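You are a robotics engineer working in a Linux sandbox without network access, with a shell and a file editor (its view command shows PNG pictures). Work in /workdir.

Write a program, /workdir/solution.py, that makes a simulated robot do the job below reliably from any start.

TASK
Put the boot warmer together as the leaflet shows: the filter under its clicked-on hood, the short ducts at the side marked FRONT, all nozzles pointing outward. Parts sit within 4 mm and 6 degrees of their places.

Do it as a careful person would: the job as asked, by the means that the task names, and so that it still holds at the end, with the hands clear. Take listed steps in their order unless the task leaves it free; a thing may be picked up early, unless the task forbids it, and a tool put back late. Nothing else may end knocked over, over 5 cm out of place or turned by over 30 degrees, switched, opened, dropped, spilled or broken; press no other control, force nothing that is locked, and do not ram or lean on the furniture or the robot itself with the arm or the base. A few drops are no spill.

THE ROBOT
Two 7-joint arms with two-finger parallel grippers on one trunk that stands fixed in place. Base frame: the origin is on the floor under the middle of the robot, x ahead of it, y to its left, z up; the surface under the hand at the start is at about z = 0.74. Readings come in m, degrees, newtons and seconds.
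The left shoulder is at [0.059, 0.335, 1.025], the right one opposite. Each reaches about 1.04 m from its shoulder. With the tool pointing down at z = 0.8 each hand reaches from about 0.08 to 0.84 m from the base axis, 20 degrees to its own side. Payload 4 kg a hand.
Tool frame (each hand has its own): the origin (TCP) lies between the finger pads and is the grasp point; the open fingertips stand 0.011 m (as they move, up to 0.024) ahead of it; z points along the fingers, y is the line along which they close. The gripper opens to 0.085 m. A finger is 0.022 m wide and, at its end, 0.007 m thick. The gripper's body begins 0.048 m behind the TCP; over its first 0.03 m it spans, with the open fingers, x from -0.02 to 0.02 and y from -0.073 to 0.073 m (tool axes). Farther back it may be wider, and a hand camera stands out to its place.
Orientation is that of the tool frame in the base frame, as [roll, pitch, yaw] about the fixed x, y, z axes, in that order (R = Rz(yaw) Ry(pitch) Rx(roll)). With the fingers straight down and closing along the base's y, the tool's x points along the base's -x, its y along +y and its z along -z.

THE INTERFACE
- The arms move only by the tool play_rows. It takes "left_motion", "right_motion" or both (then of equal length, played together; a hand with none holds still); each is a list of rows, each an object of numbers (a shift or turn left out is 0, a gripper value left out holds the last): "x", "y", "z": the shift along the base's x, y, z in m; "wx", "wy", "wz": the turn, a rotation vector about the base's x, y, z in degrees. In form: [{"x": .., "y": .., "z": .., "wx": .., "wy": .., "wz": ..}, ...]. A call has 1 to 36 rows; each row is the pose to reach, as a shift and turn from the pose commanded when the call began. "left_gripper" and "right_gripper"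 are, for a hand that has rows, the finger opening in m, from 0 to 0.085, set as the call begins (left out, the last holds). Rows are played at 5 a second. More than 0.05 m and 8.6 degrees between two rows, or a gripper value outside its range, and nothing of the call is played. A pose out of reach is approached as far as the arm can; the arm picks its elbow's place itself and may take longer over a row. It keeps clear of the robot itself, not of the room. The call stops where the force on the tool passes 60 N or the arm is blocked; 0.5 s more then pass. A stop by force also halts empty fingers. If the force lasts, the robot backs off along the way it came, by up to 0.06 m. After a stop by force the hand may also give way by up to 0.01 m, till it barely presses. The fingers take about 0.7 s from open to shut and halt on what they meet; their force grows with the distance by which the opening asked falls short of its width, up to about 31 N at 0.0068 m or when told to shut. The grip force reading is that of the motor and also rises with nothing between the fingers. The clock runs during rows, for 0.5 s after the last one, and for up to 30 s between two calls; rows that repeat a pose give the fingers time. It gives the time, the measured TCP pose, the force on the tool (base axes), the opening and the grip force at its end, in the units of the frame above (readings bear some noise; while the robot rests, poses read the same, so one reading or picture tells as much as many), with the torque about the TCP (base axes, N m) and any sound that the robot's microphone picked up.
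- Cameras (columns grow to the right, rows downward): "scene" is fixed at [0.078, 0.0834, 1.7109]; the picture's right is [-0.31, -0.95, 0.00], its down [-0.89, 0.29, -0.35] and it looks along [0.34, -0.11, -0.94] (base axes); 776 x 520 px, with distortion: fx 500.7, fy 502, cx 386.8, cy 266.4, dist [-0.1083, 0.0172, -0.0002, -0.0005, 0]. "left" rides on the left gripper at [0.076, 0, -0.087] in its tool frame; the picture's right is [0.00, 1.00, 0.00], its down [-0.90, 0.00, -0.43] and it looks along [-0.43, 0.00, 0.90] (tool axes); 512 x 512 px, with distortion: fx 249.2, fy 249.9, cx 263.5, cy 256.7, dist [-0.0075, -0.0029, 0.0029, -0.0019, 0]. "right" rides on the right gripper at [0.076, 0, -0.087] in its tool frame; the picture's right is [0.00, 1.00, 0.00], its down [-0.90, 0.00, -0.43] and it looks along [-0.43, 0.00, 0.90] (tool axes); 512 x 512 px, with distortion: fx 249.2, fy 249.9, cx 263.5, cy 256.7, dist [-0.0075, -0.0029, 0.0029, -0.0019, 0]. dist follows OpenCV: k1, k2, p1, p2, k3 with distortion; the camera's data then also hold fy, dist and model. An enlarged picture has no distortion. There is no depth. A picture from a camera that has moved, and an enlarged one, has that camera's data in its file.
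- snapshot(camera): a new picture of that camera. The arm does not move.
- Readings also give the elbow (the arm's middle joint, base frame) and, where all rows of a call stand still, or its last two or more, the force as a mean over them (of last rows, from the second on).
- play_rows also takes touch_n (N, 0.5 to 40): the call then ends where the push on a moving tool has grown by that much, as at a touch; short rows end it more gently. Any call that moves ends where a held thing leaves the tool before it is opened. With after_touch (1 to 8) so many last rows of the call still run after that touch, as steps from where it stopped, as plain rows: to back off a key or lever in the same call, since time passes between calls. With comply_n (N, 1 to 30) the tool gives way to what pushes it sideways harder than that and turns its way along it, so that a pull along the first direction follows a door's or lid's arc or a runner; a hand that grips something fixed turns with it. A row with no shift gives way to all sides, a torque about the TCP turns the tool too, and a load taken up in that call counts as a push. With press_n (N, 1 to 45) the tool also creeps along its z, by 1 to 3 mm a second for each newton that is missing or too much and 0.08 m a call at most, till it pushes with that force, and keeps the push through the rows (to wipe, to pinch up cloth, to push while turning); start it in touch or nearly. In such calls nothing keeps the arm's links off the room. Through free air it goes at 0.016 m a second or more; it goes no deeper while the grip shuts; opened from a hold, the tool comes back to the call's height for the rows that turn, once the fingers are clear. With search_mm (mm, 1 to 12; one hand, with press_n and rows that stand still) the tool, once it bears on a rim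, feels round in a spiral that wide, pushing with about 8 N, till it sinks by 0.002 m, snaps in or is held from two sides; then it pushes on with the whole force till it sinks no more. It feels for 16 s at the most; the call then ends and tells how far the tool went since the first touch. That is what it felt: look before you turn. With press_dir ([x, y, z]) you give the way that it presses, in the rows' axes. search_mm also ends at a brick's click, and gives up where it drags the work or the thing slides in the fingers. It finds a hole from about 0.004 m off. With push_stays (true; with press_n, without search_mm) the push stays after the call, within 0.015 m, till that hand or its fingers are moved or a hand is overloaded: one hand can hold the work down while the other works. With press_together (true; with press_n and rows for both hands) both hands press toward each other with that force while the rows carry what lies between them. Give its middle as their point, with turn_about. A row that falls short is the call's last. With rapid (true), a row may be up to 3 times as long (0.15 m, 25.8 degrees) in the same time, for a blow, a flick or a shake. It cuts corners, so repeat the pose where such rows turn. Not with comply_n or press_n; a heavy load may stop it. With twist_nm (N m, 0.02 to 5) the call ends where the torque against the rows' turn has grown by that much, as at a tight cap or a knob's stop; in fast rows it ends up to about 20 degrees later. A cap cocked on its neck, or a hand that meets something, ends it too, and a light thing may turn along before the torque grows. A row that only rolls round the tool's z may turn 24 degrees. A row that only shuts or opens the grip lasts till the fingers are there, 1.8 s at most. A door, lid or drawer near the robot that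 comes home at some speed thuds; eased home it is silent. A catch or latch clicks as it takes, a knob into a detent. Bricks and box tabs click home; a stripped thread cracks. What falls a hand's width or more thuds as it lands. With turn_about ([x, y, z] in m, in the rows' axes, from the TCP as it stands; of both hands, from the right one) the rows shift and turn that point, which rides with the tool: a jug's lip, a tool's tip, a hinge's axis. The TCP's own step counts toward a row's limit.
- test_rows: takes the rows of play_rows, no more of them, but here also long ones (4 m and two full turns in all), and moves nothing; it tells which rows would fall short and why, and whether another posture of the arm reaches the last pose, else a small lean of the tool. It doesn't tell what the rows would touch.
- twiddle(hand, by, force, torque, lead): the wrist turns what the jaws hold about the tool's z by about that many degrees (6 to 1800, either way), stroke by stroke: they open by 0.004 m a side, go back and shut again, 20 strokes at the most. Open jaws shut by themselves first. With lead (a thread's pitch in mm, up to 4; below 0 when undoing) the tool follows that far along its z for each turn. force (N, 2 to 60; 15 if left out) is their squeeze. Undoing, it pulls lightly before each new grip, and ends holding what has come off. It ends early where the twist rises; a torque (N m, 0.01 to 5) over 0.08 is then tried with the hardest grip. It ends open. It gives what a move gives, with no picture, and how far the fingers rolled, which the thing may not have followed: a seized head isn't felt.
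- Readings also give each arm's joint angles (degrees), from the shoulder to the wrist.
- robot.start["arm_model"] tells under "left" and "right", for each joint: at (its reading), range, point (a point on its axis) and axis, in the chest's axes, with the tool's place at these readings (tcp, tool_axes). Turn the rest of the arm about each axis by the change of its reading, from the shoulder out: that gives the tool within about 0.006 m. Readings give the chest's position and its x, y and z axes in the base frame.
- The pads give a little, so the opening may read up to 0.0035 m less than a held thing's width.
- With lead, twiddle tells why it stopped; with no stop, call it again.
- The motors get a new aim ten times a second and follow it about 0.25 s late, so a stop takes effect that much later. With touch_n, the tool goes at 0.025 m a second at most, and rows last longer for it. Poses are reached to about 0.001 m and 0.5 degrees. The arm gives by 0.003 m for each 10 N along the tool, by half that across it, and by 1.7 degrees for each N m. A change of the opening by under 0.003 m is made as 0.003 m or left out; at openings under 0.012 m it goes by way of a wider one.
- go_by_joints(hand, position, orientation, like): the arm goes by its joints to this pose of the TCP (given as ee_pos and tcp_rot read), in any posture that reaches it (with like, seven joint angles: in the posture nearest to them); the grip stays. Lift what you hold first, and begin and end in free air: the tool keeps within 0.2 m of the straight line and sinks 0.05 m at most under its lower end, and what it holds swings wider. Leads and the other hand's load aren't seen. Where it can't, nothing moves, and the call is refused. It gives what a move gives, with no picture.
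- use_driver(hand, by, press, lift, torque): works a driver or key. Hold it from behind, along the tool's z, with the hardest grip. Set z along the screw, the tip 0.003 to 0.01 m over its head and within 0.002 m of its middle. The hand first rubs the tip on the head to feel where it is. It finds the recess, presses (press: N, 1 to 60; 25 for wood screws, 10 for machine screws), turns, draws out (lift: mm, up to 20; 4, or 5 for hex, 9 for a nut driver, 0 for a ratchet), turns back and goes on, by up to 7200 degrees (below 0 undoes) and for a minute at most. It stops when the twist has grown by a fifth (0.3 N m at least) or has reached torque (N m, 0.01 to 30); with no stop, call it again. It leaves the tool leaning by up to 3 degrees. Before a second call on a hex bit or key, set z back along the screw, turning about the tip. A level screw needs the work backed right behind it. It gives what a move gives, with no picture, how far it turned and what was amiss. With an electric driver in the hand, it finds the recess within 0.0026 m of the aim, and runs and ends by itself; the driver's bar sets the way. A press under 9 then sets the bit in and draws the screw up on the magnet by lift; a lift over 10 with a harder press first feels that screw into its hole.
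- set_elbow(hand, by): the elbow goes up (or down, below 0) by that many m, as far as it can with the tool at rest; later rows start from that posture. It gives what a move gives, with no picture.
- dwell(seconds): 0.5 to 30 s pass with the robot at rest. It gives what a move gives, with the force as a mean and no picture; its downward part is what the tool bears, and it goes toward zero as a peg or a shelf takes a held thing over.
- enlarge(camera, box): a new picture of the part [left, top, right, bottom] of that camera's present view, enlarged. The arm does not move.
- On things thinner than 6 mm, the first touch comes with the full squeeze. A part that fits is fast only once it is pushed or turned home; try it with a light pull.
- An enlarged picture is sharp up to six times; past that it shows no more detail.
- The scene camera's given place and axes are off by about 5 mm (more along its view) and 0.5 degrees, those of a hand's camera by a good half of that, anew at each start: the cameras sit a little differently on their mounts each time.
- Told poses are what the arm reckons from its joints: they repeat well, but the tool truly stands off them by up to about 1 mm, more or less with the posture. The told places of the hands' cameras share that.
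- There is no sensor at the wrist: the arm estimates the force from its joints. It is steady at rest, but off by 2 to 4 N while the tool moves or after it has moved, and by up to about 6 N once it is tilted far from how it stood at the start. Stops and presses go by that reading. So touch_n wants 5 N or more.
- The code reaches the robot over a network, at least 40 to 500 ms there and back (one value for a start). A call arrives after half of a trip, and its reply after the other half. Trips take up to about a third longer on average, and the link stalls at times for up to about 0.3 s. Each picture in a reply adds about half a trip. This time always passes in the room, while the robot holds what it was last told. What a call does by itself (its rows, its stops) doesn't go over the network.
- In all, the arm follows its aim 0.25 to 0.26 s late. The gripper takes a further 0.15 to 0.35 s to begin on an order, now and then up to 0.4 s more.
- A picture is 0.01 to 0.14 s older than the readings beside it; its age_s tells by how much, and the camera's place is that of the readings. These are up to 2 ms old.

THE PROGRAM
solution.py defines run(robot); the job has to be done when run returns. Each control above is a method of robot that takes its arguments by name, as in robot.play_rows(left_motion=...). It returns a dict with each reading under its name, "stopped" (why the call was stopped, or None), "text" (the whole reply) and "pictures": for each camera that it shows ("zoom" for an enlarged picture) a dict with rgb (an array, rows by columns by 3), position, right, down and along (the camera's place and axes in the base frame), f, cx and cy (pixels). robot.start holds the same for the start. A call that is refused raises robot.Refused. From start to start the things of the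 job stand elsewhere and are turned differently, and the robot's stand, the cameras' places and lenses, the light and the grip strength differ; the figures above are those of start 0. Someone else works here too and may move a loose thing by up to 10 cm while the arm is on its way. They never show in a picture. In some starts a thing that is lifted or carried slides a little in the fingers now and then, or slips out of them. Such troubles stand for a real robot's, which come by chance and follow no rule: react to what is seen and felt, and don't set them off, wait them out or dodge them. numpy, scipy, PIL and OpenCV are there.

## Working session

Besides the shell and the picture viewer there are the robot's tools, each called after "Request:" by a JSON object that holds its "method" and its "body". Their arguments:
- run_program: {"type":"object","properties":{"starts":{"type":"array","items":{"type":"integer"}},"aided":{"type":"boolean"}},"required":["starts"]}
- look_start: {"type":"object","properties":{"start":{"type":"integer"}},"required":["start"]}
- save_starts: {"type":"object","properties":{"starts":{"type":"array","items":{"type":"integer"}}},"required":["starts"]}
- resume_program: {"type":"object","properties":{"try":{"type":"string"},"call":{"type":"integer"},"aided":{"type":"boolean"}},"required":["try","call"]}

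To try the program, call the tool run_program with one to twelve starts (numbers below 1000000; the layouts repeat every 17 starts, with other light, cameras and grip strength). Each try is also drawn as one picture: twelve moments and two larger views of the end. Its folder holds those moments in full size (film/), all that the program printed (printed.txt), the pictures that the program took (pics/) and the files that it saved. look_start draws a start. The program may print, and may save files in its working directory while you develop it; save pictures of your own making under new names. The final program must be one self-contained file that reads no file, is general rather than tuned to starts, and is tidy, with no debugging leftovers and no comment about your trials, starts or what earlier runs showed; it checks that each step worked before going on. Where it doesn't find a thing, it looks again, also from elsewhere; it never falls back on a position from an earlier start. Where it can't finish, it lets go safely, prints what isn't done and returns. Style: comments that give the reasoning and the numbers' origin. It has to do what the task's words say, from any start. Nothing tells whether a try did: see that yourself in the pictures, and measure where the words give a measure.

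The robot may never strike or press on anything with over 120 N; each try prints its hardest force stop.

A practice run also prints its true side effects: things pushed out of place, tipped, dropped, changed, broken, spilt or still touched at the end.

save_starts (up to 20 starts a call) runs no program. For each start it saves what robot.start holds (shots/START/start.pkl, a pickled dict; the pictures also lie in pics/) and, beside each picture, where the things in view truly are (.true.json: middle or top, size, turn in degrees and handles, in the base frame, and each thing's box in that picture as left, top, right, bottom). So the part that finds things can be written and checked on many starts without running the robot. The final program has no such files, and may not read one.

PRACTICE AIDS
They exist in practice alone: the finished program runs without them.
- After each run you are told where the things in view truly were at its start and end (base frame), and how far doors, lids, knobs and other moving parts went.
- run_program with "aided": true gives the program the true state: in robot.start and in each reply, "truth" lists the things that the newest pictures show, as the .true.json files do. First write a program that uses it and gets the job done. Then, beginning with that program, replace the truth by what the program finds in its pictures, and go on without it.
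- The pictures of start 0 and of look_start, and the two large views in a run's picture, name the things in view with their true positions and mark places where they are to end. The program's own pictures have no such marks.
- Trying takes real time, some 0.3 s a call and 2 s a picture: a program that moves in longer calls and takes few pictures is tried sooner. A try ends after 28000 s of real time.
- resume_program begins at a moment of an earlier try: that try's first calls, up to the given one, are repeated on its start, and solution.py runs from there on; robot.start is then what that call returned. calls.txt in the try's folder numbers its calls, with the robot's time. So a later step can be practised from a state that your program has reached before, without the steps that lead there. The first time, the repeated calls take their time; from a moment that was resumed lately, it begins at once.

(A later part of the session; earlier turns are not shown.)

```bash
cd /workdir/dev && cat src/e_plan.py wrap.py build.py
```

```text
# ---------------------------------------------------------------- choosing a grip

# Where the pads may go: (closing axis, width across it, heights along the part's z), in mm.
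# The filter's and the hood's first heights keep the fingertips 3 mm and more off the base.
GRIP_SPOTS = {"filter": [(X, 14, (47, 25, 3)), (Y, 60, (40, 25, 10))],
              "hood": [(X, 25, (15, 6)), (Y, 71, (15, 10, 6))],
              "long duct": [(X, 32.6, (107, 68, 30)), (Y, 44.6, (107, 68, 30))],
              "short duct": [(X, 32.6, (52, 41, 30)), (Y, 44.6, (52, 41, 30))],
              "nozzle": [(X, 32.6, (58, 40)), (Y, 45, (24, 19, 14))]}
# What the open fingers leave to spare in all, going onto a part and coming off it.
SPARE_ON, SPARE_OFF = 18 * MM, 12 * MM
Grip = collections.namedtuple("Grip", "pose width cost")
Plan = collections.namedtuple("Plan", "side grip part goal")


def opened(grip, spare):
    return min(grip.width + spare, 0.085)


@functools.cache
def grips_on(kind):
    """Tool poses in the part's frame, from all round each closing axis, that give the pads a fair hold."""
    shape, grips = SHAPES[kind], []
    for axis, width, heights in GRIP_SPOTS[kind]:
        tip = finger_reach(width * MM)
        pads = np.array(box(np.linspace(-10, 10, 6), (0.5 - width / 2, width / 2 - 0.5), np.linspace(-36, -1, 12)))
        for height, angle, depth, flip in itertools.product(heights, range(0, 360, 10), range(0, 21, 5), (0, 180)):
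            axes = turn(axis, angle) @ np.column_stack([np.cross(axis, -Z), axis, -Z]) @ turn(Z, flip)
            pose = pose_of(height * MM * Z + axes[:, 2] * (depth * MM - tip), axes)
            touching = (shape.distance(carry(pose, pads * MM + tip * Z)) < 0).reshape(6, 2, 12).mean((0, 2)).min()
            if touching > 0.16:
                # A nozzle's head hides its spigot from a camera on the mouth's side.
                blind = kind == "nozzle" and axes[1, 0] < 0
                grips.append(Grip(pose, width * MM, 1.5 * (1 - touching) + width / 50 + 0.5 * blind))
    return grips


def strain(side, tools, most_lean):
    """Cost of holding the tool at these poses and 50 mm above them; inf where the arm can't."""
    lean = np.degrees(np.arccos(np.clip(-tools[..., 2, 2], -1, 1)))
    cost = np.where(lean < most_lean, lean / 20, np.inf)
    for rise in (0, 50 * MM):
        wrists, length, bend, roll = posture(side, shifted(tools, rise * Z))
        crossing = -SIDE[side] * wrists[..., 1]
        # Each starts to cost at its first limit and is ruled out at the second, just short of the arm's own.
        for value, easy, limit in ((length, 0.66, FARTHEST - 0.006), (-length, -0.34, -NEAREST - 0.01),
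                                   (bend, 100, 113), (-bend, -35, -20), (abs(roll), 120, 160), (crossing, 0, 0.22)):
            cost = cost + np.where(value < limit, 0.5 * np.maximum(value - easy, 0) / (limit - easy), np.inf)
    return cost


def crowding(scene, part, grip, spare, others):
    """Cost of how near the hand comes to things on its way down to the part; inf if it would touch."""
    tool = part.pose @ grip.pose
    shut = hand_body(tool, grip.width + 2 * MM)
    if shut.corners[:, 2].min() < TABLE_Z + 2.5 * MM or shut.clearance(others) < 2.5 * MM or shut.clearance([part]) < 0:
        return np.inf
    least = 20 * MM
    for rise in (0, 20 * MM, 40 * MM, 70 * MM):
        hand = hand_body(shifted(tool, rise * Z), opened(grip, spare))
        # The base's top is level and exactly known, so the fingers may come nearer to it.
        least = min(least, hand.clearance(others[1:]), hand.clearance(others[:1]) + 2 * MM)
        if least < 4 * MM or hand.clearance([part]) < 2 * MM:
            return np.inf
    unknown = scene.in_unknown(carry(tool, hand.shape.points)).mean()
    return 2 * max(1 - least / (14 * MM), 0) + 15 * unknown


def plans(scene, parts, goals, moving, most_lean=57, grips=None, sides=SIDE):
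    """Yield the ways to carry one of the parts to one of the goals with one grip, easiest first.

    moving is the scene's entry for the part, if the parts given are only imagined or already in the hand.
    """
    queue, count = [], itertools.count()
    goals = [goal.at(goal.pose @ same) for goal in goals for same in ALIKE[goal.kind]]
    goal_poses = np.array([goal.pose for goal in goals]).reshape(-1, 1, 4, 4)
    for number, part in enumerate(parts):
        choices = grips or grips_on(part.kind)
        poses = np.array([grip.pose for grip in choices])
        for side in sides:
            taking = np.array([grip.cost for grip in choices]) + (0 if grips else strain(side, part.pose @ poses, 57))
            usable = np.flatnonzero(np.isfinite(taking))
            tools = goal_poses @ poses[usable]
            # Leaning away from the camera puts it right over the part, where it can't see the underside.
            costs = taking[usable] + strain(side, tools, most_lean) + 3 * np.maximum(tools[..., 2, 0], 0)
            queue += [(costs[g, u], next(count), False, number, usable[u], g, side)
                      for g, u in zip(*np.nonzero(np.isfinite(costs)))]
    heapq.heapify(queue)

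    @functools.cache
    def crowd(number, choice, goal):
        part = parts[number]
        grip, others = (grips or grips_on(part.kind))[choice], scene.bodies(but=moving or part)
        if goal is not None:
            return crowding(scene, goals[goal], grip, SPARE_OFF, others)
        # A part that lies under another one can't be lifted.
        if grips or all(part.at(shifted(part.pose, rise * MM * Z)).clearance(others) > -MM for rise in (15, 40, 70)):
            return 0 if grips else crowding(scene, part, grip, SPARE_ON, others)
        return np.inf

    # The collision tests are slow, so they are made only for what has come to the head of the queue.
    while queue:
        cost, _, tested, number, choice, goal, side = heapq.heappop(queue)
        if tested:
            yield Plan(side, (grips or grips_on(parts[number].kind))[choice], parts[number], goals[goal])
        elif np.isfinite(crowd(number, choice, None)) and np.isfinite(crowd(number, choice, goal)):
            cost += crowd(number, choice, None) + crowd(number, choice, goal)
            heapq.heappush(queue, (cost, next(count), True, number, choice, goal, side))


def table_goals(scene, part, downs):
    """Poses on bare table, resting with one of these directions down."""
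    goals = [resting(part.kind, down, yaw, spot, TABLE_Z)
             for spot in scene.free_spots() for down in downs for yaw in range(0, 360, 30)]
    return [goal for goal in goals if goal.clearance(scene.bodies(but=part)) > 15 * MM
            and not scene.in_unknown(carry(goal.pose, goal.shape.points)).any()]


def detour(scene, part, goal):
    """A plan that sets a part down on the table better placed for its goal, or None."""
    for plan in itertools.islice(plans(scene, [part], table_goals(scene, part, [-Z]), None), 40):
        if goal is None or any(plans(scene, [plan.goal], [goal], part, SEATING_LEAN)):
            return plan
    # What can't be stood up in one go is first turned onto another side, or laid where there is more room.
    if lean_of(part) > 30:
        sides = [down for down in RESTS[part.kind][1:4] if down[2] == 0]
        for plan in itertools.islice(plans(scene, [part], table_goals(scene, part, sides), None), 40):
            if any(plans(scene, [plan.goal], table_goals(scene, part, [-Z]), part)):
                return plan
    return None


# A part is seated with the hand leaning by this much at most; steeper, the camera sees too little of the base.
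SEATING_LEAN = 42


# ================= development logging (not part of the final program) =================
import pickle as _pk, time as _tm, traceback as _tb, builtins as _bi
_LOG=open('log.txt','w'); _REC=[]; _T0=_tm.time(); _ST={'t':0,'truth':None,'pic':0}
_KIND={'boot warmer base':'base','long air duct':'long duct','short air duct':'short duct','orange nozzle':'nozzle','charcoal filter':'filter','filter hood':'hood'}
def _log(*a):
    _LOG.write(f"[{_ST['t']:6.1f} c{len(_REC)} p{_ST['pic']}] "+' '.join(str(x) for x in a)+'\n'); _LOG.flush()
def print(*a):
    _log('PRINT',*a); _bi.print(f"{_ST['t']:.0f}",*a)
def _r(v,k=1e3,d=1): return np.round(np.asarray(v,float)*k,d).tolist()
def _vs(b):
    T=[t for t in _ST['truth'] or [] if _KIND.get(t['name'])==b.kind]
    if not T: return ''
    t=min(T,key=lambda t:np.linalg.norm(np.array(t['centre'])-b.centre))
    return f"vs truth {_r(b.centre-t['centre'])} yaw {(bearing(b.pose[:3,0])-t['yaw']+90)%180-90:.1f} lean {lean_of(b):.1f}/{t['tilt']}"
class _Robot:
    def __init__(s,r): s._r=r; s.start=r.start; s.Refused=r.Refused
    def __getattr__(s,name):
        f=getattr(s._r,name)
        def call(**k):
            try: r=f(**k)
            except s.Refused as e:
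                _log('REFUSED',name,e); _REC.append((name,k,None)); raise
            _ST['t']=r.get('t',_ST['t'])
            if 'truth' in r and r['truth']: _ST['truth']=r['truth']
            q={a:b for a,b in r.items() if a!='pictures'}
            if r.get('pictures'):
                _ST['pic']+=1
                q['pictures']={c:{a:b for a,b in p.items() if a!='rgb'} for c,p in r['pictures'].items()}
            _REC.append((name,k,q))
            if name=='play_rows' and (r['stopped'] or r.get('heard') or 'press_n' in k):
                h='left' if 'left_motion' in k else 'right'
                _log('   play',{a:b for a,b in k.items() if 'motion' not in a},'z',_r(r[h+'_ee_pos']),'F',r[h+'_contact_force'],(r['stopped'] or '')[:90],'HEARD '+str(r['heard']) if r.get('heard') else '',[l[:150] for l in r['text'].split('\n') if 'first touch' in l] or '')
            return r
        return call
def _hook(owner,name,after=None,before=None):
    f=owner[name] if isinstance(owner,dict) else getattr(owner,name)
    def g(*a,**k):
        c=before(*a,**k) if before else None
        r=f(*a,**k)
        if after: after(r,c,*a,**k)
        return r
    if isinstance(owner,dict): owner[name]=g
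    else: setattr(owner,name,g)
_SC=[]
_hook(globals(),'agreement',lambda r,c,*a:_SC.append(round(float(r[0]),2)))
def _tilt(t): return int(round(np.degrees(np.arcsin(-t[2,0]))))
_hook(Job,'next_plan',lambda r,c,j,place:_log(f'PLAN place {place}',r[0].part.kind,'direct' if r[1] else 'DETOUR',r[0].side,'w',_r(r[0].grip.width),'tilt',_tilt(r[0].part.pose@r[0].grip.pose),_tilt(r[0].goal.pose@r[0].grip.pose),'from',_r(r[0].part.centre,d=0),f'lean {lean_of(r[0].part):.0f}','to',_r(r[0].goal.centre,d=0),f'lean {lean_of(r[0].goal):.0f}',f'real {_tm.time()-_T0:.0f}'))
_hook(Job,'refit',lambda r,c,j,b,*a:_log('  refit',b.kind,_r(r.centre-b.centre),f'{apart(r.pose,b.pose)[1]:.1f}',_SC[-1],_vs(r)))
def _held(r,c,j,arm,v):
    d=arm.held.pose@inverse(c.pose); _log('  held',_r(arm.held.centre-c.centre),'at origin',_r(arm.held.pose[:3,3]-c.pose[:3,3]),'turn',_r(turn_between(c.pose,arm.held.pose),1),'n',len(_SC),_SC[0],max(_SC),_vs(arm.load()[0]))
def _held0(j,arm,v): _SC.clear(); return arm.held
_hook(Job,'find_held',_held,_held0)
_hook(Arm,'feel_down',lambda r,c,arm,g:_log('  feel_down',_r(r),'xy',_r((arm.tool-g)[:2,3]),'F',arm.readings[arm.side+'_contact_force']))
_hook(Arm,'set_gap',lambda r,c,arm,g:_log('  gap',_r(g),_r(arm.gap)))
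_hook(Scene,'stray_area',lambda r,c,*a:_log('  stray',int(r)) if r>150 else None)
def _seated(r,c,g,views,o):
    if len(views)==1 or r is not None or _SC[-1]>.45: _log('  seated?',g.kind,_SC[-1],r is not None and (_r(r.centre-g.centre),_vs(r)))
_hook(globals(),'seated_fit',_seated)
_hook(Scene,'__init__',lambda r,c,s,views,b,e:_log('SCENE',len(views),'views; base',_r(b.centre),f'{bearing(b.pose[:3,0]):.1f}','seated',sorted(s.seated),'loose',[(p.kind,_r(p.centre,d=0),int(lean_of(p)),round(float(agreement(p,views,s.bodies(but=p))[0]),2)) for p in s.loose]))
_hook(Job,'calibrate',lambda r,c,j:_log('CAL',[_r(a.camera.error/IN_SI,1,2) for a in j.arms.values()]))
_rw=Job.right_way_up
def _rw2(part,view,others):
    r=_rw(part,view,others)
    if COLOUR[part.kind]==GREY: _log('  way up',_SC[-2:])
    return r
Job.right_way_up=staticmethod(_rw2)
def _look(r,c,arm,*b):
    j=_ST.get('job'); sc=j and j.scene
    _ST.setdefault('views',{})[_ST['pic']]=dict(side=arm.side,tool=arm.tool,gap=arm.gap,error=arm.camera.error.copy(),table=arm.camera.table,held=arm.held and (arm.held.kind,arm.held.pose),bodies=sc and [(x.kind,x.pose) for x in sc.bodies()],seated=sc and list(sc.seated),call=len(_REC))
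_hook(Arm,'look',_look)
def run(robot):
    try:
        j=Job(_Robot(robot)); _ST['job']=j; j.assemble()
    except Exception:
        _log(_tb.format_exc()); _bi.print(_tb.format_exc()[-600:])
    finally:
        _log('END real',round(_tm.time()-_T0))
        _pk.dump(dict(rec=_REC,views=_ST.get('views'),start={k:v for k,v in robot.start.items() if k!='pictures'}),open('rec.pkl','wb'))
import sys
from devutil import source
s=source()
if 'final' not in sys.argv: s+=open('/workdir/dev/wrap.py').read()
open('/workdir/solution.py','w').write(s); compile(s,'s','exec'); print(len(s.splitlines()),'lines')
```

```bash
cd /workdir/dev && cat src/f_job.py
```

```text
# ---------------------------------------------------------------- the job

# Survey stations of the left hand, mirrored for the right: (x and y from the base, heading, tilt).
# Their different headings are what tells a camera's own error from the base's place.
STATIONS = [(-0.15, 0.14, 205, 12), (-0.07, 0.03, -10, 0), (0.02, 0.19, 80, 5)]
FURTHER_STATIONS = [(0.12, 0.25, 150, 25), (-0.08, 0.33, 210, 10), (-0.25, 0.25, 100, -5), (-0.2, 0.02, 215, 0)]
# The fingertips then stay 90 mm over the leaflet, the tallest thing on the table.
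STATION_Z = 1.11
# How far each part has to sink from its first possible touch.
SINKS = {"filter": 34 * MM, "hood": 16 * MM, "long duct": SPIGOT * MM, "short duct": SPIGOT * MM, "nozzle": SPIGOT * MM}


class Job:
    def __init__(self, robot):
        self.robot = robot
        readings = dict(robot.start)
        self.arms = {side: Arm(robot, readings, side) for side in SIDE}
        self.active = set(SIDE)  # the arms that are out over the table
        self.scene = None
        self.calibrated = False
        self.clicked = False  # whether the hood has been heard to click
        self.wary = True  # whether an unexplained patch of colour calls for a new survey

    # ---- getting about

    def travel(self, arm, goal, obstacles=None):
        """Bring the hand over a pose, high enough to pass over any loose part wherever it may now stand."""
        for side in sorted(self.active - {arm.side}):
            self.park(side)
        self.active.add(arm.side)
        if self.scene is None:
            return arm.travel(goal, [], 1.02)
        floor = max([TABLE_Z + BASE_TOP * MM] + [body.corners[:, 2].max() for body in self.scene.loose]) + 15 * MM
        arm.travel(goal, self.scene.bodies() if obstacles is None else obstacles, floor)

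    def park(self, side):
        """Beside the robot, out of the other arm's way and out of its camera's view."""
        self.arms[side].travel(hand_down([0.28, 0.52 * SIDE[side], 1.12], -90 * SIDE[side]), [], 0)
        self.active.discard(side)

    # ---- looking the table over

    def tour(self, middle, stations, base=None):
        """Whole views from the stations round middle and, if the base is given, enlarged ones of it."""
        whole, enlarged = [], []
        for side in sorted(SIDE, key=lambda side: side not in self.active):
            arm, sign = self.arms[side], SIDE[side]
            if arm.gap < 0.08:
                arm.set_gap(0.085)
            for x, y, heading, tilt in stations:
                self.travel(arm, hand_down([middle[0] + x, middle[1] + sign * y, STATION_Z], sign * heading, tilt))
                whole.append(arm.look())
                if base:
                    enlarged.append(arm.look(base))
        return whole, enlarged

    def calibrate(self):
        """Find the base and use it as a target to correct the cameras' mounts; returns the whole views taken."""
        cameras = [arm.camera for arm in self.arms.values()]
        for camera in cameras:
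            camera.error = np.zeros(6)
        views = [self.arms[side].look() for side in sorted(self.active)]
        base = find_base(views) or find_base(self.tour([0.55, 0], STATIONS + FURTHER_STATIONS)[0])
        if base is None:
            raise Trouble("the base is not to be seen")
        whole, enlarged = self.tour(base.centre, STATIONS, base)
        base = fit(base, enlarged, [], STANDING, [(7, False), (4, False), (2, False)] + FINE, cameras=cameras)[0]
        # The arms repeat to about 1 mm; a view that disagrees by more shows that the base was moved meanwhile.
        for view in enlarged:
            alone, residue = fit(base, [view], [], STANDING, [(5, False)] + FINE)
            if residue > 0.4 * MM / MM or apart(alone.pose, base.pose)[0] > 2 * MM:
                raise Trouble("the base did not stay in place")
        self.calibrated = True
        return whole

    def survey(self, thorough):
        """Find everything anew. If a part is missing, look again and from more places."""
        for stations in [STATIONS + FURTHER_STATIONS] if thorough else [STATIONS, STATIONS + FURTHER_STATIONS]:
            if self.calibrated:
                views = self.tour(self.scene.base.centre if self.scene else [0.55, 0], stations)[0]
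            else:
                views = self.calibrate()
            base = find_base(views)
            base = base and face_front(fit(base, views, [], STANDING, FINE)[0], views)
            if base:
                self.scene = Scene(views, base, list(self.scene.seated) if self.scene else [])
                self.clicked &= 1 in self.scene.seated
                if len(self.scene.seated) + len(self.scene.loose) == len(PLACES):
                    return
        if not base:
            raise Trouble("the base and its FRONT label are not to be seen")

    def check_surroundings(self, arm):
        """Take a whole view, and make sure that nothing in it has been moved."""
        view = arm.look()
        gone = self.scene.gone_from(view, arm.load())
        if gone:
            raise Trouble(f"the {gone[0]} is no longer where it was")
        # A third of the smallest part's top view.
        if self.wary and self.scene.stray_area(view, arm.load()) > 600:
            self.wary = False
            raise Trouble("something lies where the table was bare")
        return view

    def refit(self, body, views, others):
        """The body as these close views show it, which has to be about where it was thought to be."""
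        fitted = fit(body, views, others, slack_of(body), [(5, True), (3, True), (2.5, False)] + FINE)[0]
        distance, angle = apart(fitted.pose, body.pose)
        if agreement(fitted, views, others)[0] < 0.55 or distance > 12 * MM or angle > 20:
            raise Trouble(f"the {body.kind} is not as it was thought to be")
        return fitted

    # ---- picking up

    def pick(self, arm, plan):
        scene, part, grip = self.scene, plan.part, plan.grip
        others = scene.bodies(but=part)
        self.travel(arm, part.pose @ grip.pose)
        self.check_surroundings(arm)
        # The last look is from just over the part, so that little time is left for it to be moved.
        tool = part.pose @ grip.pose
        rise = part.corners[:, 2].max() - tool[2, 3] + finger_reach(grip.width) + 15 * MM
        arm.move(shifted(tool, rise * Z), opened(grip, SPARE_ON))
        view = arm.look(part)
        scene.loose.remove(part)
        part = self.right_way_up(self.refit(part, [view], others), view, others)
        scene.loose.append(part)
        if offset(part, plan.part)[1] > 25:
            return None
        tool = part.pose @ grip.pose
        arm.move(shifted(tool, rise * Z))
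        for _ in range(2):
            if arm.feel_down(tool) < 2 * MM:
                break
        else:
            raise Trouble(f"the hand met something on its way to the {part.kind}")
        arm.settle(tool)
        arm.set_gap(0)
        # The pads give, so the opening reads up to 3.5 mm less than the width.
        if not -4 * MM < arm.gap - grip.width < 2 * MM:
            raise Trouble(f"the fingers did not close on the {part.kind}")
        scene.loose.remove(part)
        arm.held = part.at(inverse(grip.pose))
        arm.follow(line_between(arm.tool, shifted(tool, 30 * MM * Z), step=10 * MM))
        return part

    @staticmethod
    def right_way_up(part, view, others):
        """From afar a duct or the hood looks much the same turned over; a close view tells which it is."""
        if COLOUR[part.kind] != GREY:
            return part
        middle = pose_of(part.shape.centre)
        over = part.at(part.pose @ middle @ pose_of(rotation=turn(X, 180)) @ inverse(middle))
        over = fit(over, [view], others, slack_of(part), [(3, True), (2.5, False)] + FINE)[0]
        return max((part, over), key=lambda body: agreement(body, [view], others)[0])

    # ---- putting in place

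    def find_held(self, arm, view):
        """Measure how the part sits in the fingers: it may have slid and tipped between the pads."""
        tool, others, best = arm.tool, self.scene.bodies(), (0, None)
        for tip, x, z in itertools.product((0, 10, -10, 22, -22), (0, 6, -6), (0, 8)):
            slid = pose_of([x * MM, 0, z * MM], turn(Y, tip))
            guess = arm.held.at(tool @ slid @ arm.held.pose)
            body = fit(guess, [view], others, (8, 0.7, 8, 0.4, 8, 0.4), [(4, False), (3, False)] + FINE, tool[:3, :3])[0]
            best = max(best, (agreement(body, [view], others)[0], body), key=lambda entry: entry[0])
            if best[0] > 0.8:
                break
        if best[0] < 0.6:
            raise Trouble(f"cannot see how the {arm.held.kind} sits in the fingers")
        arm.held = arm.held.at(inverse(tool) @ best[1].pose)

    def aim(self, arm, goal, height):
        """The tool pose that puts the held part at goal; the hand is brought to that height over it."""
        tool = goal.pose @ inverse(arm.held.pose)
        if hand_body(tool, arm.gap).clearance(self.scene.bodies()) < 0.5 * MM:
            raise Trouble(f"the {goal.kind} has slid too far in the fingers")
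        arm.settle(shifted(tool, height * Z))
        return tool

    def release(self, arm):
        arm.held = None
        arm.set_gap(min(arm.gap + SPARE_OFF, 0.085))
        arm.follow(line_between(arm.tool, shifted(arm.tool, 60 * MM * Z), step=15 * MM) + [shifted(arm.tool, 60 * MM * Z)] * 2)

    def seat_goal(self, place, like):
        """The place's goal as last measured, the same way round as the pose like."""
        goal = seat(self.scene.base, place)
        if goal.kind == "nozzle":
            # A duct has some play in its socket, and the nozzle goes where the duct really is.
            duct = self.scene.seated[GOES_ON[place]]
            nominal = seat(self.scene.base, GOES_ON[place])
            goal = goal.at(duct.pose @ inverse(nominal.pose) @ goal.pose)
        return min((goal.at(goal.pose @ same) for same in ALIKE[goal.kind]), key=lambda way: apart(way.pose, like)[1])

    def measure_seat(self, arm, place, views):
        scene = self.scene
        scene.move_base(self.refit(scene.base, views, scene.bodies(but=scene.base) + arm.load()))
        if PLACES[place][0] == "nozzle":
            duct = scene.seated[GOES_ON[place]]
            scene.seated[GOES_ON[place]] = fit(seat(scene.base, GOES_ON[place]), views, scene.bodies(but=duct) + arm.load(),
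                                               (1, 1, 0.05, 0.05, 0.05, 1), FINE)[0]

    def insert(self, arm, place, goal):
        scene, sink = self.scene, SINKS[goal.kind]
        self.travel(arm, shifted(goal.pose @ inverse(arm.held.pose), (sink + 45 * MM) * Z))
        self.measure_seat(arm, place, [self.check_surroundings(arm)])
        hover = sink + 12 * MM
        for attempt in range(4):
            self.aim(arm, self.seat_goal(place, goal.pose), hover)
            view = arm.look(*arm.load(), goal)
            self.find_held(arm, view)
            tool = self.aim(arm, self.seat_goal(place, goal.pose), hover)
            # Aim 5 mm too deep, so that the seat is felt.
            high = arm.feel_down(shifted(tool, -5 * MM * Z)) - 5 * MM
            if high > sink - 4 * MM and attempt:
                # Feeling round is for the rim only: on a part that is in, it drags the base along.
                arm.press(10, search_mm=3)
            elif 2.5 * MM < high <= sink - 4 * MM:
                arm.press(15)
            if arm.tool[2, 3] - tool[2, 3] < 2.5 * MM:
                break
            arm.move(shifted(arm.tool, (tool[2, 3] + hover + 30 * MM - arm.tool[2, 3]) * Z))
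            self.measure_seat(arm, place, [self.check_surroundings(arm)])
        else:
            raise Trouble(f"the {goal.kind} does not go in")
        arm.heard.clear()
        if goal.kind == "hood":
            # Beyond some 30 N the hood slides in the fingers.
            self.press_till_click(arm, (12, 20, 27))
        self.release(arm)
        self.clicked |= goal.kind == "hood" and self.has_clicked(arm)
        others = [body for body in scene.bodies() if not (goal.kind == "hood" and body.kind == "filter")]
        body = seated_fit(seat(scene.base, place), [arm.look(goal)], others)
        if body is None:
            raise Trouble(f"the {goal.kind} does not sit in its place")
        scene.seated[place] = body

    @staticmethod
    def has_clicked(arm):
        return any("snap" in sound or "click" in sound for sound in arm.heard)

    def press_till_click(self, arm, forces):
        for force in forces:
            arm.press(force)
            if self.has_clicked(arm):
                break

    def click_hood(self):
        """Push the hood home with the shut fingertips."""
        raise Trouble("hood not clicked")

    def set_down(self, arm, goal):
        """Stand the held part on the table at goal."""
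        self.travel(arm, goal.pose @ inverse(arm.held.pose))
        self.check_surroundings(arm)
        self.aim(arm, goal, 15 * MM)
        self.find_held(arm, arm.look(*arm.load()))
        tool = self.aim(arm, goal, 15 * MM)
        if arm.feel_down(shifted(tool, -5 * MM * Z)) > 9 * MM:
            raise Trouble(f"the {goal.kind} met something over the table")
        self.release(arm)
        self.scene.loose.append(self.refit(goal, [arm.look(goal)], self.scene.bodies()))

    def let_go(self):
        """After trouble: put down what a hand still holds, by feel, and lift the hands clear."""
        for arm in self.arms.values():
            if arm.held:
                grip = Grip(inverse(arm.held.pose), arm.gap, 0)
                part = arm.load()[0]
                goals = table_goals(self.scene, part, [-Z]) or table_goals(self.scene, part, RESTS[part.kind])
                plan = next(plans(self.scene, [part], goals, part, grips=[grip], sides=[arm.side]), None)
                if plan:
                    self.travel(arm, plan.goal.pose @ grip.pose)
                    arm.move(shifted(plan.goal.pose @ grip.pose, 50 * MM * Z))
                arm.feel_down(shifted(arm.tool, (TABLE_Z - 10 * MM - arm.load()[0].corners[:, 2].min()) * Z))
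                self.release(arm)
            elif arm.side in self.active:
                arm.set_gap(min(arm.gap + SPARE_OFF, 0.085))
                arm.move(shifted(arm.tool, max(1.02 - arm.tool[2, 3], 0) * Z))

    # ---- the order of work

    def next_plan(self, place):
        """What to carry next for this place, and whether it goes there or first to the table."""
        scene = self.scene
        goal = seat(scene.base, place)
        parts = [part for part in scene.loose if part.kind == goal.kind]
        if not parts:
            raise Trouble(f"no {goal.kind} is to be seen")
        in_the_way = [part for part in scene.loose if part.corners[:, 2].min() > TABLE_Z + 15 * MM]
        plan = None if in_the_way else next(plans(scene, parts, [goal], None, SEATING_LEAN), None)
        if plan:
            return plan, True
        neighbours = sorted((part for part in scene.loose if part not in parts),
                            key=lambda part: min(np.linalg.norm(part.centre - body.centre) for body in parts + [goal]))
        for part in in_the_way + parts + neighbours[:3]:
            plan = detour(scene, part, goal if part in parts else None)
            if plan:
                return plan, False
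        raise Trouble(f"found no way to take hold of a {goal.kind}")

    def fill(self, place):
        for _ in range(8):
            plan, direct = self.next_plan(place)
            arm = self.arms[plan.side]
            if not self.pick(arm, plan):
                continue
            if direct:
                return self.insert(arm, place, plan.goal)
            self.set_down(arm, plan.goal)
        raise Trouble(f"the {PLACES[place][0]} could not be brought to its place")

    def not_done(self):
        missing = [PLACES[place][0] for place in range(len(PLACES)) if not self.scene or place not in self.scene.seated]
        return missing + ([] if self.clicked else ["the hood's click"])

    def assemble(self):
        setbacks = 0  # troubles in a row with no part seated in between
        while setbacks < 6:
            try:
                self.survey(thorough=setbacks > 2)
                if not self.not_done():
                    break
                for place in range(len(PLACES)):
                    if place not in self.scene.seated:
                        self.fill(place)
                        setbacks, self.wary = 0, True
                    if PLACES[place][0] == "hood" and not self.clicked:
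                        self.click_hood()
            except Trouble as trouble:
                print(f"Looking again: {trouble}.")
                setbacks += 1
                try:
                    self.let_go()
                except Trouble as further:
                    print(f"While letting go: {further}.")
        for side in sorted(self.active):
            self.park(side)
        print("Not done: " + ", ".join(self.not_done()) if self.not_done() else "The boot warmer is put together.")


def run(robot):
    Job(robot).assemble()
```

```bash
cd /workdir/dev && python3 build.py && ls ../runs | tail -3
```

```text
1517 lines
009_start113
009_start116
009_start117
```

Request:
{"method": "run_program", "body": {"starts": [0,2], "aided": true}}

```text
start 0: the program ran to its end; ended at 432 s after 223 calls; force stops 0; side effects: none; picture: runs/010_start0/film.png
truly, at the start (base frame, m): boot warmer base middle [0.524, 0.057, 0.768], turned -173.0 degrees; long air duct middle [0.55, 0.181, 0.8], turned -88.0 degrees; orange nozzle middle [0.441, 0.187, 0.784], turned -84.0 degrees; long air duct middle [0.518, -0.12, 0.8], turned -124.0 degrees; orange nozzle middle [0.456, -0.111, 0.784], turned -176.0 degrees; short air duct middle [0.56, 0.283, 0.773], turned -102.0 degrees; orange nozzle middle [0.34, 0.197, 0.784], turned -67.0 degrees; short air duct middle [0.61, -0.128, 0.773], turned -94.0 degrees; orange nozzle middle [0.403, -0.194, 0.784], turned -104.0 degrees; charcoal filter middle [0.354, 0.127, 0.765], turned -59.0 degrees; filter hood middle [0.365, -0.034, 0.75], turned -158.0 degrees; silver stud middle [0.359, -0.335, 0.762], turned -90.0 degrees; red heel stud middle [0.359, -0.38, 0.765], turned -90.0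 degrees; short stud block middle [0.359, -0.38, 0.749], turned -90.0 degrees; yellow toe cleat middle [0.359, -0.425, 0.762], turned -90.0 degrees; boot warmer leaflet middle [0.788, 0.0, 0.873], turned -82.0 degrees
truly, at the end (base frame, m): boot warmer base middle [0.524, 0.057, 0.768], turned -173.0 degrees; long air duct middle [0.55, 0.181, 0.8], turned -88.0 degrees; orange nozzle middle [0.441, 0.187, 0.784], turned -84.0 degrees; long air duct middle [0.518, -0.12, 0.8], turned -124.0 degrees; orange nozzle middle [0.456, -0.111, 0.784], turned -176.0 degrees; short air duct middle [0.56, 0.283, 0.773], turned -102.0 degrees; orange nozzle middle [0.34, 0.197, 0.784], turned -67.0 degrees; short air duct middle [0.61, -0.128, 0.773], turned -94.0 degrees; orange nozzle middle [0.403, -0.194, 0.784], turned -104.0 degrees; charcoal filter middle [0.524, 0.057, 0.787], turned -173.0 degrees; filter hood middle [0.524, 0.057, 0.807], turned -173.0 degrees; silver stud middle [0.359, -0.542, 0.762], turned -90.0 degrees; yellow toe cleat middle [0.359, -0.425, 0.762], turned -90.0 degrees; red heel stud middle [0.359, -0.38, 0.765], turned -90.0 degrees; long stud block middle [0.359, -0.61, 0.749], turned -90.0 degrees; short stud block middle [0.359, -0.38, 0.749], turned -90.0 degrees
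219 Looking again: the left hand did not get through: out of reach.
266 Looking again: hood not clicked.
323 Looking again: hood not clicked.
363 Looking again: a move was refused: row 1 steps farther than a row can; nothing moved.
393 Looking again: a move was refused: row 1 steps farther than a row can; nothing moved.
423 Looking again: a move was refused: row 1 steps farther than a row can; nothing moved.
431 Not done: long duct, long duct, short duct, short duct, nozzle, nozzle, nozzle, nozzle, the hood's click

start 2: the program ran to its end; ended at 1173 s after 663 calls; force stops 0; side effects: none; picture: runs/010_start2/film.png
truly, at the start (base frame, m): boot warmer base middle [0.528, 0.06, 0.768], turned -99.0 degrees; long air duct middle [0.617, 0.21, 0.8], turned -116.0 degrees; orange nozzle middle [0.532, 0.23, 0.784], turned -99.0 degrees; long air duct middle [0.628, -0.099, 0.8], turned -110.0 degrees; orange nozzle middle [0.475, -0.092, 0.784], turned -86.0 degrees; short air duct middle [0.599, 0.31, 0.773], turned -116.0 degrees; orange nozzle middle [0.443, 0.238, 0.784], turned -78.0 degrees; short air duct middle [0.535, -0.157, 0.773], turned -53.0 degrees; orange nozzle middle [0.441, -0.228, 0.784], turned 110.0 degrees; charcoal filter middle [0.392, 0.115, 0.765], turned 131.0 degrees; filter hood middle [0.379, 0.005, 0.75], turned 18.0 degrees; boot warmer leaflet middle [0.787, 0.105, 0.873], turned -95.0 degrees; silver stud middle [0.359, -0.335, 0.762], turned -90.0 degrees; red heel stud middle [0.359, -0.38, 0.765], turned -90.0 degrees; short stud block middle [0.359, -0.38, 0.749], turned -90.0 degrees; yellow toe cleat middle [0.359, -0.425, 0.762], turned -90.0 degrees
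truly, at the end (base frame, m): boot warmer base middle [0.529, 0.06, 0.768], turned -99.0 degrees; long air duct middle [0.58, 0.117, 0.84], turned -98.0 degrees; orange nozzle middle [0.466, 0.004, 0.874], turned -98.0 degrees; long air duct middle [0.561, -0.01, 0.84], turned -99.0 degrees; orange nozzle middle [0.637, -0.048, 0.756], turned -35.0 degrees; short air duct middle [0.497, 0.129, 0.813], turned -99.0 degrees; orange nozzle middle [0.592, 0.114, 0.929], turned 82.0 degrees; short air duct middle [0.478, 0.002, 0.813], turned -99.0 degrees; orange nozzle middle [0.573, -0.011, 0.929], turned 81.0 degrees; charcoal filter middle [0.528, 0.059, 0.787], turned 81.0 degrees; filter hood middle [0.529, 0.06, 0.807], turned -98.0 degrees; silver stud middle [0.359, -0.542, 0.762], turned -90.0 degrees; yellow toe cleat middle [0.359, -0.425, 0.762], turned -90.0 degrees; red heel stud middle [0.359, -0.38, 0.765], turned -90.0 degrees; long stud block middle [0.359, -0.61, 0.749], turned -90.0 degrees; short stud block middle [0.359, -0.38, 0.749], turned -90.0 degrees
50 Looking again: the base did not stay in place.
305 Looking again: the hood does not go in.
759 Looking again: the nozzle does not sit in its place.
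926 Looking again: the left hand did not get through: out of reach.
1062 Looking again: the nozzle does not sit in its place.
1108 Looking again: found no way to take hold of a nozzle.
1158 Looking again: a move was refused: row 1 steps farther than a row can; nothing moved.
1161 Looking again: a move was refused: row 1 steps farther than a row can; nothing moved.
1165 Looking again: a move was refused: row 1 steps farther than a row can; nothing moved.
1173 Not done: nozzle
```

```bash
cd /workdir/runs && cut -c1-260 010_start0/log.txt
```

```text
[  49.2 c36 p16] CAL [[3.69, 1.62, -5.21, -0.1, -0.16, 0.27], [-2.32, -0.68, -1.96, 0.15, -0.26, -0.2]]
[  49.2 c36 p16] SCENE 6 views; base [524.3, 57.7, 767.9] -173.3 seated [] loose [('nozzle', [341.0, 198.0, 784.0], 0, 0.82), ('nozzle', [441.0, 188.0, 784.0], 0, 0.8), ('nozzle', [456.0, -111.0, 784.0], 0, 0.75), ('nozzle', [404.0, -194.0, 784.0], 0, 0.83), (
[  49.2 c36 p16] PLAN place 0 filter direct left w 14.0 tilt 0 0 from [355.0, 128.0, 765.0] lean 0 to [524.0, 58.0, 787.0] lean 0 real 68
[  81.7 c45 p18]   refit filter [-1.9, -1.4, 0.0] 0.2 0.63 vs truth [-1.4, -0.5, 0.0] yaw 0.1 lean 0.0/0
[  85.5 c47 p18]   feel_down 0.7 xy [0.3, -0.2] F [0.0, -1.0, -0.3]
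[  90.8 c51 p18]   gap 0.0 14.1
[  99.2 c56 p19]   refit base [-0.5, -0.4, 0.0] 0.0 0.9 vs truth [-0.2, 0.3, -0.0] yaw -0.3 lean 0.0/0
[ 103.7 c60 p20]   held [1.5, 0.4, 0.2] at origin [1.3, 0.5, 0.2] turn [-0.3, -0.5, -0.1] n 1 0.93 0.93 vs truth [-0.5, 0.3, -0.8] yaw -0.2 lean 0.8/0
[ 109.6 c62 p20]    play {'touch_n': 8} z [523.4, 59.3, 828.1] F [0.4, 0.2, 1.6] stopped in row 17 (left hand): the force on the tool changed by as much as was asked; the   
[ 109.6 c62 p20]   feel_down 4.9 xy [-0.3, 0.1] F [0.4, 0.2, 1.6]
[ 110.8 c63 p20]   gap 26.1 26.1
[ 112.7 c65 p21]   seated? filter 0.9 ([0.3, 0.2, -0.0], 'vs truth [0.1, 0.5, -0.0] yaw -0.3 lean 0.0/0')
[ 112.7 c65 p21] PLAN place 1 hood direct left w 25.0 tilt 0 0 from [365.0, -34.0, 750.0] lean 0 to [524.0, 57.0, 806.0] lean 0 real 125
[ 119.7 c71 p23]   refit hood [-3.0, 6.4, 0.0] 0.2 0.81 vs truth [-2.7, 6.5, 0.5] yaw 0.4 lean 0.0/0
[ 119.7 c71 p23]   way up [0.81, 0.63]
[ 123.8 c73 p23]   feel_down -0.7 xy [0.1, 0.6] F [0.1, -0.6, 1.0]
[ 127.6 c76 p23]   gap 0.0 24.9
[ 135.3 c81 p24]   refit base [-0.1, -0.2, 0.0] 0.0 0.9 vs truth [-0.3, 0.1, -0.0] yaw -0.3 lean 0.0/0
[ 137.1 c83 p25]   held [0.0, 0.5, -1.6] at origin [-0.0, 0.5, -1.6] turn [0.0, -0.4, -0.1] n 1 0.88 0.88 vs truth [-0.9, 6.6, 1.0] yaw -0.2 lean 0.3/0
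[ 143.2 c87 p25]    play {'touch_n': 8} z [524.4, 58.0, 845.8] F [0.4, -1.2, -0.8] stopped in row 7 (left hand): the force on the tool changed by as much as was asked; the c  
[ 143.2 c87 p25]   feel_down 22.8 xy [0.2, 0.7] F [0.4, -1.2, -0.8]
[ 144.7 c89 p26]   refit base [0.3, 0.2, 0.0] 0.1 0.93 vs truth [0.0, 0.3, -0.0] yaw -0.4 lean 0.0/0
[ 146.3 c91 p27]   held [0.2, -0.3, -0.1] at origin [0.2, -0.3, -0.1] turn [-0.2, -0.0, 0.0] n 1 0.87 0.87 vs truth [-1.0, 6.2, 1.6] yaw -0.2 lean 0.1/0
[ 149.9 c93 p27]    play {'touch_n': 8} z [524.6, 57.5, 845.5] F [0.6, -0.1, 0.7] stopped in row 7 (left hand): the force on the tool changed by as much as was asked; the c  
[ 149.9 c93 p27]   feel_down 22.6 xy [0.5, -0.2] F [0.6, -0.1, 0.7]
[ 167.2 c94 p27]    play {'press_n': 10, 'press_dir': [0, 0, -1], 'search_mm': 3} z [525.9, 55.4, 845.2] F [0.4, 2.3, 7.2]   ['the left tool went since the first touch: [0.0014, -0.002, -0.0002]']
[ 168.6 c96 p28]   refit base [0.0, 0.1, 0.0] 0.0 0.91 vs truth [0.0, 0.4, 0.0] yaw -0.4 lean 0.0/0
[ 172.7 c100 p29]   held [0.1, -0.1, -0.0] at origin [0.0, -0.1, -0.0] turn [-0.0, -0.2, -0.0] n 1 0.87 0.87 vs truth [-0.7, 6.3, 1.8] yaw -0.3 lean 0.5/1
[ 177.6 c103 p29]    play {'touch_n': 8} z [524.4, 58.0, 845.3] F [0.7, 1.0, 1.2] stopped in row 7 (left hand): the force on the tool changed by as much as was asked; the c  
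[ 177.6 c103 p29]   feel_down 22.4 xy [0.4, 0.1] F [0.7, 1.0, 1.2]
[ 194.9 c104 p29]    play {'press_n': 10, 'press_dir': [0, 0, -1], 'search_mm': 3} z [525.3, 56.0, 845.2] F [0.1, 2.6, 7.6]   ['the left tool went since the first touch: [0.0008, -0.002, -0.0002]']
[ 196.3 c106 p30]   refit base [-0.3, -0.3, 0.0] 0.0 0.95 vs truth [-0.3, 0.1, 0.0] yaw -0.4 lean 0.0/0
[ 198.0 c108 p31]   held [0.1, 0.2, -0.0] at origin [0.0, 0.2, -0.0] turn [-0.1, -0.1, 0.1] n 1 0.85 0.85 vs truth [-1.5, 6.7, 1.6] yaw 0.3 lean 0.1/0
[ 201.6 c110 p31]    play {'touch_n': 8} z [523.6, 58.4, 845.0] F [0.0, -0.1, 0.7] stopped in row 7 (left hand): the force on the tool changed by as much as was asked; the c  
[ 201.6 c110 p31]   feel_down 22.1 xy [-0.2, 0.6] F [0.0, -0.1, 0.7]
[ 210.1 c111 p31]    play {'press_n': 10, 'press_dir': [0, 0, -1], 'search_mm': 3} z [525.6, 63.3, 829.1] F [-0.1, -0.8, 0.1] stopped in row 4 (left hand): it sank and bears again, or is held from two sides; the comm  ['the left tool went since the first touch
[ 211.5 c112 p31]    play {'press_n': 12, 'press_dir': [0, 0, -1]} z [525.9, 63.0, 829.1] F [-3.4, 1.1, 12.7]   
[ 213.0 c113 p31]    play {'press_n': 20, 'press_dir': [0, 0, -1]} z [525.9, 62.8, 829.0] F [-5.1, 2.8, 19.4]   
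[ 214.4 c114 p31]    play {'press_n': 27, 'press_dir': [0, 0, -1]} z [525.9, 62.8, 829.0] F [-6.8, 4.8, 26.1]   
[ 217.0 c115 p31]    play {'left_gripper': 0.0369} z [524.0, 64.0, 829.2] F [0.0, -1.4, -0.6]  HEARD snap 
[ 217.0 c115 p31]   gap 36.9 36.9
[ 218.9 c116 p31] PRINT Looking again: the left hand did not get through: out of reach.
[ 220.1 c117 p31]   gap 48.9 48.9
[ 223.4 c119 p31]   gap 85.0 84.9
[ 265.5 c142 p37]   seated? hood 0.87 ([-0.0, 0.1, -0.0], 'vs truth [0.3, 0.7, -0.5] yaw -0.3 lean 0.0/0')
[ 265.5 c142 p37]   seated? hood 0.87 ([-0.0, 0.1, -0.0], 'vs truth [0.3, 0.7, -0.5] yaw -0.3 lean 0.0/0')
[ 265.5 c142 p37] SCENE 6 views; base [524.3, 57.6, 768.0] -173.3 seated [0, 1] loose [('nozzle', [341.0, 198.0, 784.0], 0, 0.83), ('nozzle', [441.0, 187.0, 784.0], 0, 0.81), ('nozzle', [456.0, -111.0, 784.0], 0, 0.75), ('nozzle', [404.0, -194.0, 784.0], 0, 0.
[ 265.5 c142 p37] PRINT Looking again: hood not clicked.
[ 276.5 c143 p37]   gap 85.0 85.2
[ 322.9 c167 p43]   seated? hood 0.88 ([0.0, 0.1, -0.0], 'vs truth [0.3, 0.7, -0.6] yaw -0.3 lean 0.0/0')
[ 322.9 c167 p43]   seated? hood 0.88 ([0.0, 0.1, -0.0], 'vs truth [0.3, 0.7, -0.6] yaw -0.3 lean 0.0/0')
[ 322.9 c167 p43] SCENE 6 views; base [524.3, 57.7, 768.0] -173.3 seated [0, 1] loose [('nozzle', [340.0, 198.0, 784.0], 0, 0.83), ('nozzle', [441.0, 188.0, 784.0], 0, 0.81), ('nozzle', [456.0, -111.0, 784.0], 0, 0.77), ('nozzle', [404.0, -194.0, 784.0], 0, 0.
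[ 322.9 c167 p43] PRINT Looking again: hood not clicked.
[ 333.0 c168 p43]   gap 85.0 84.9
[ 363.0 c183 p47] REFUSED play_rows row 1 steps farther than a row can; nothing moved
[ 363.0 c184 p47] PRINT Looking again: a move was refused: row 1 steps farther than a row can; nothing moved.
[ 364.0 c185 p47]   gap 85.0 84.9
[ 392.8 c200 p51] REFUSED play_rows row 1 steps farther than a row can; nothing moved
[ 392.8 c201 p51] PRINT Looking again: a move was refused: row 1 steps farther than a row can; nothing moved.
[ 393.8 c202 p51]   gap 85.0 84.9
[ 422.6 c217 p55] REFUSED play_rows row 1 steps farther than a row can; nothing moved
[ 422.6 c218 p55] PRINT Looking again: a move was refused: row 1 steps farther than a row can; nothing moved.
[ 423.6 c219 p55]   gap 85.0 84.9
[ 431.4 c223 p55] PRINT Not done: long duct, long duct, short duct, short duct, nozzle, nozzle, nozzle, nozzle, the hood's click
[ 431.4 c223 p55] END real 459
```

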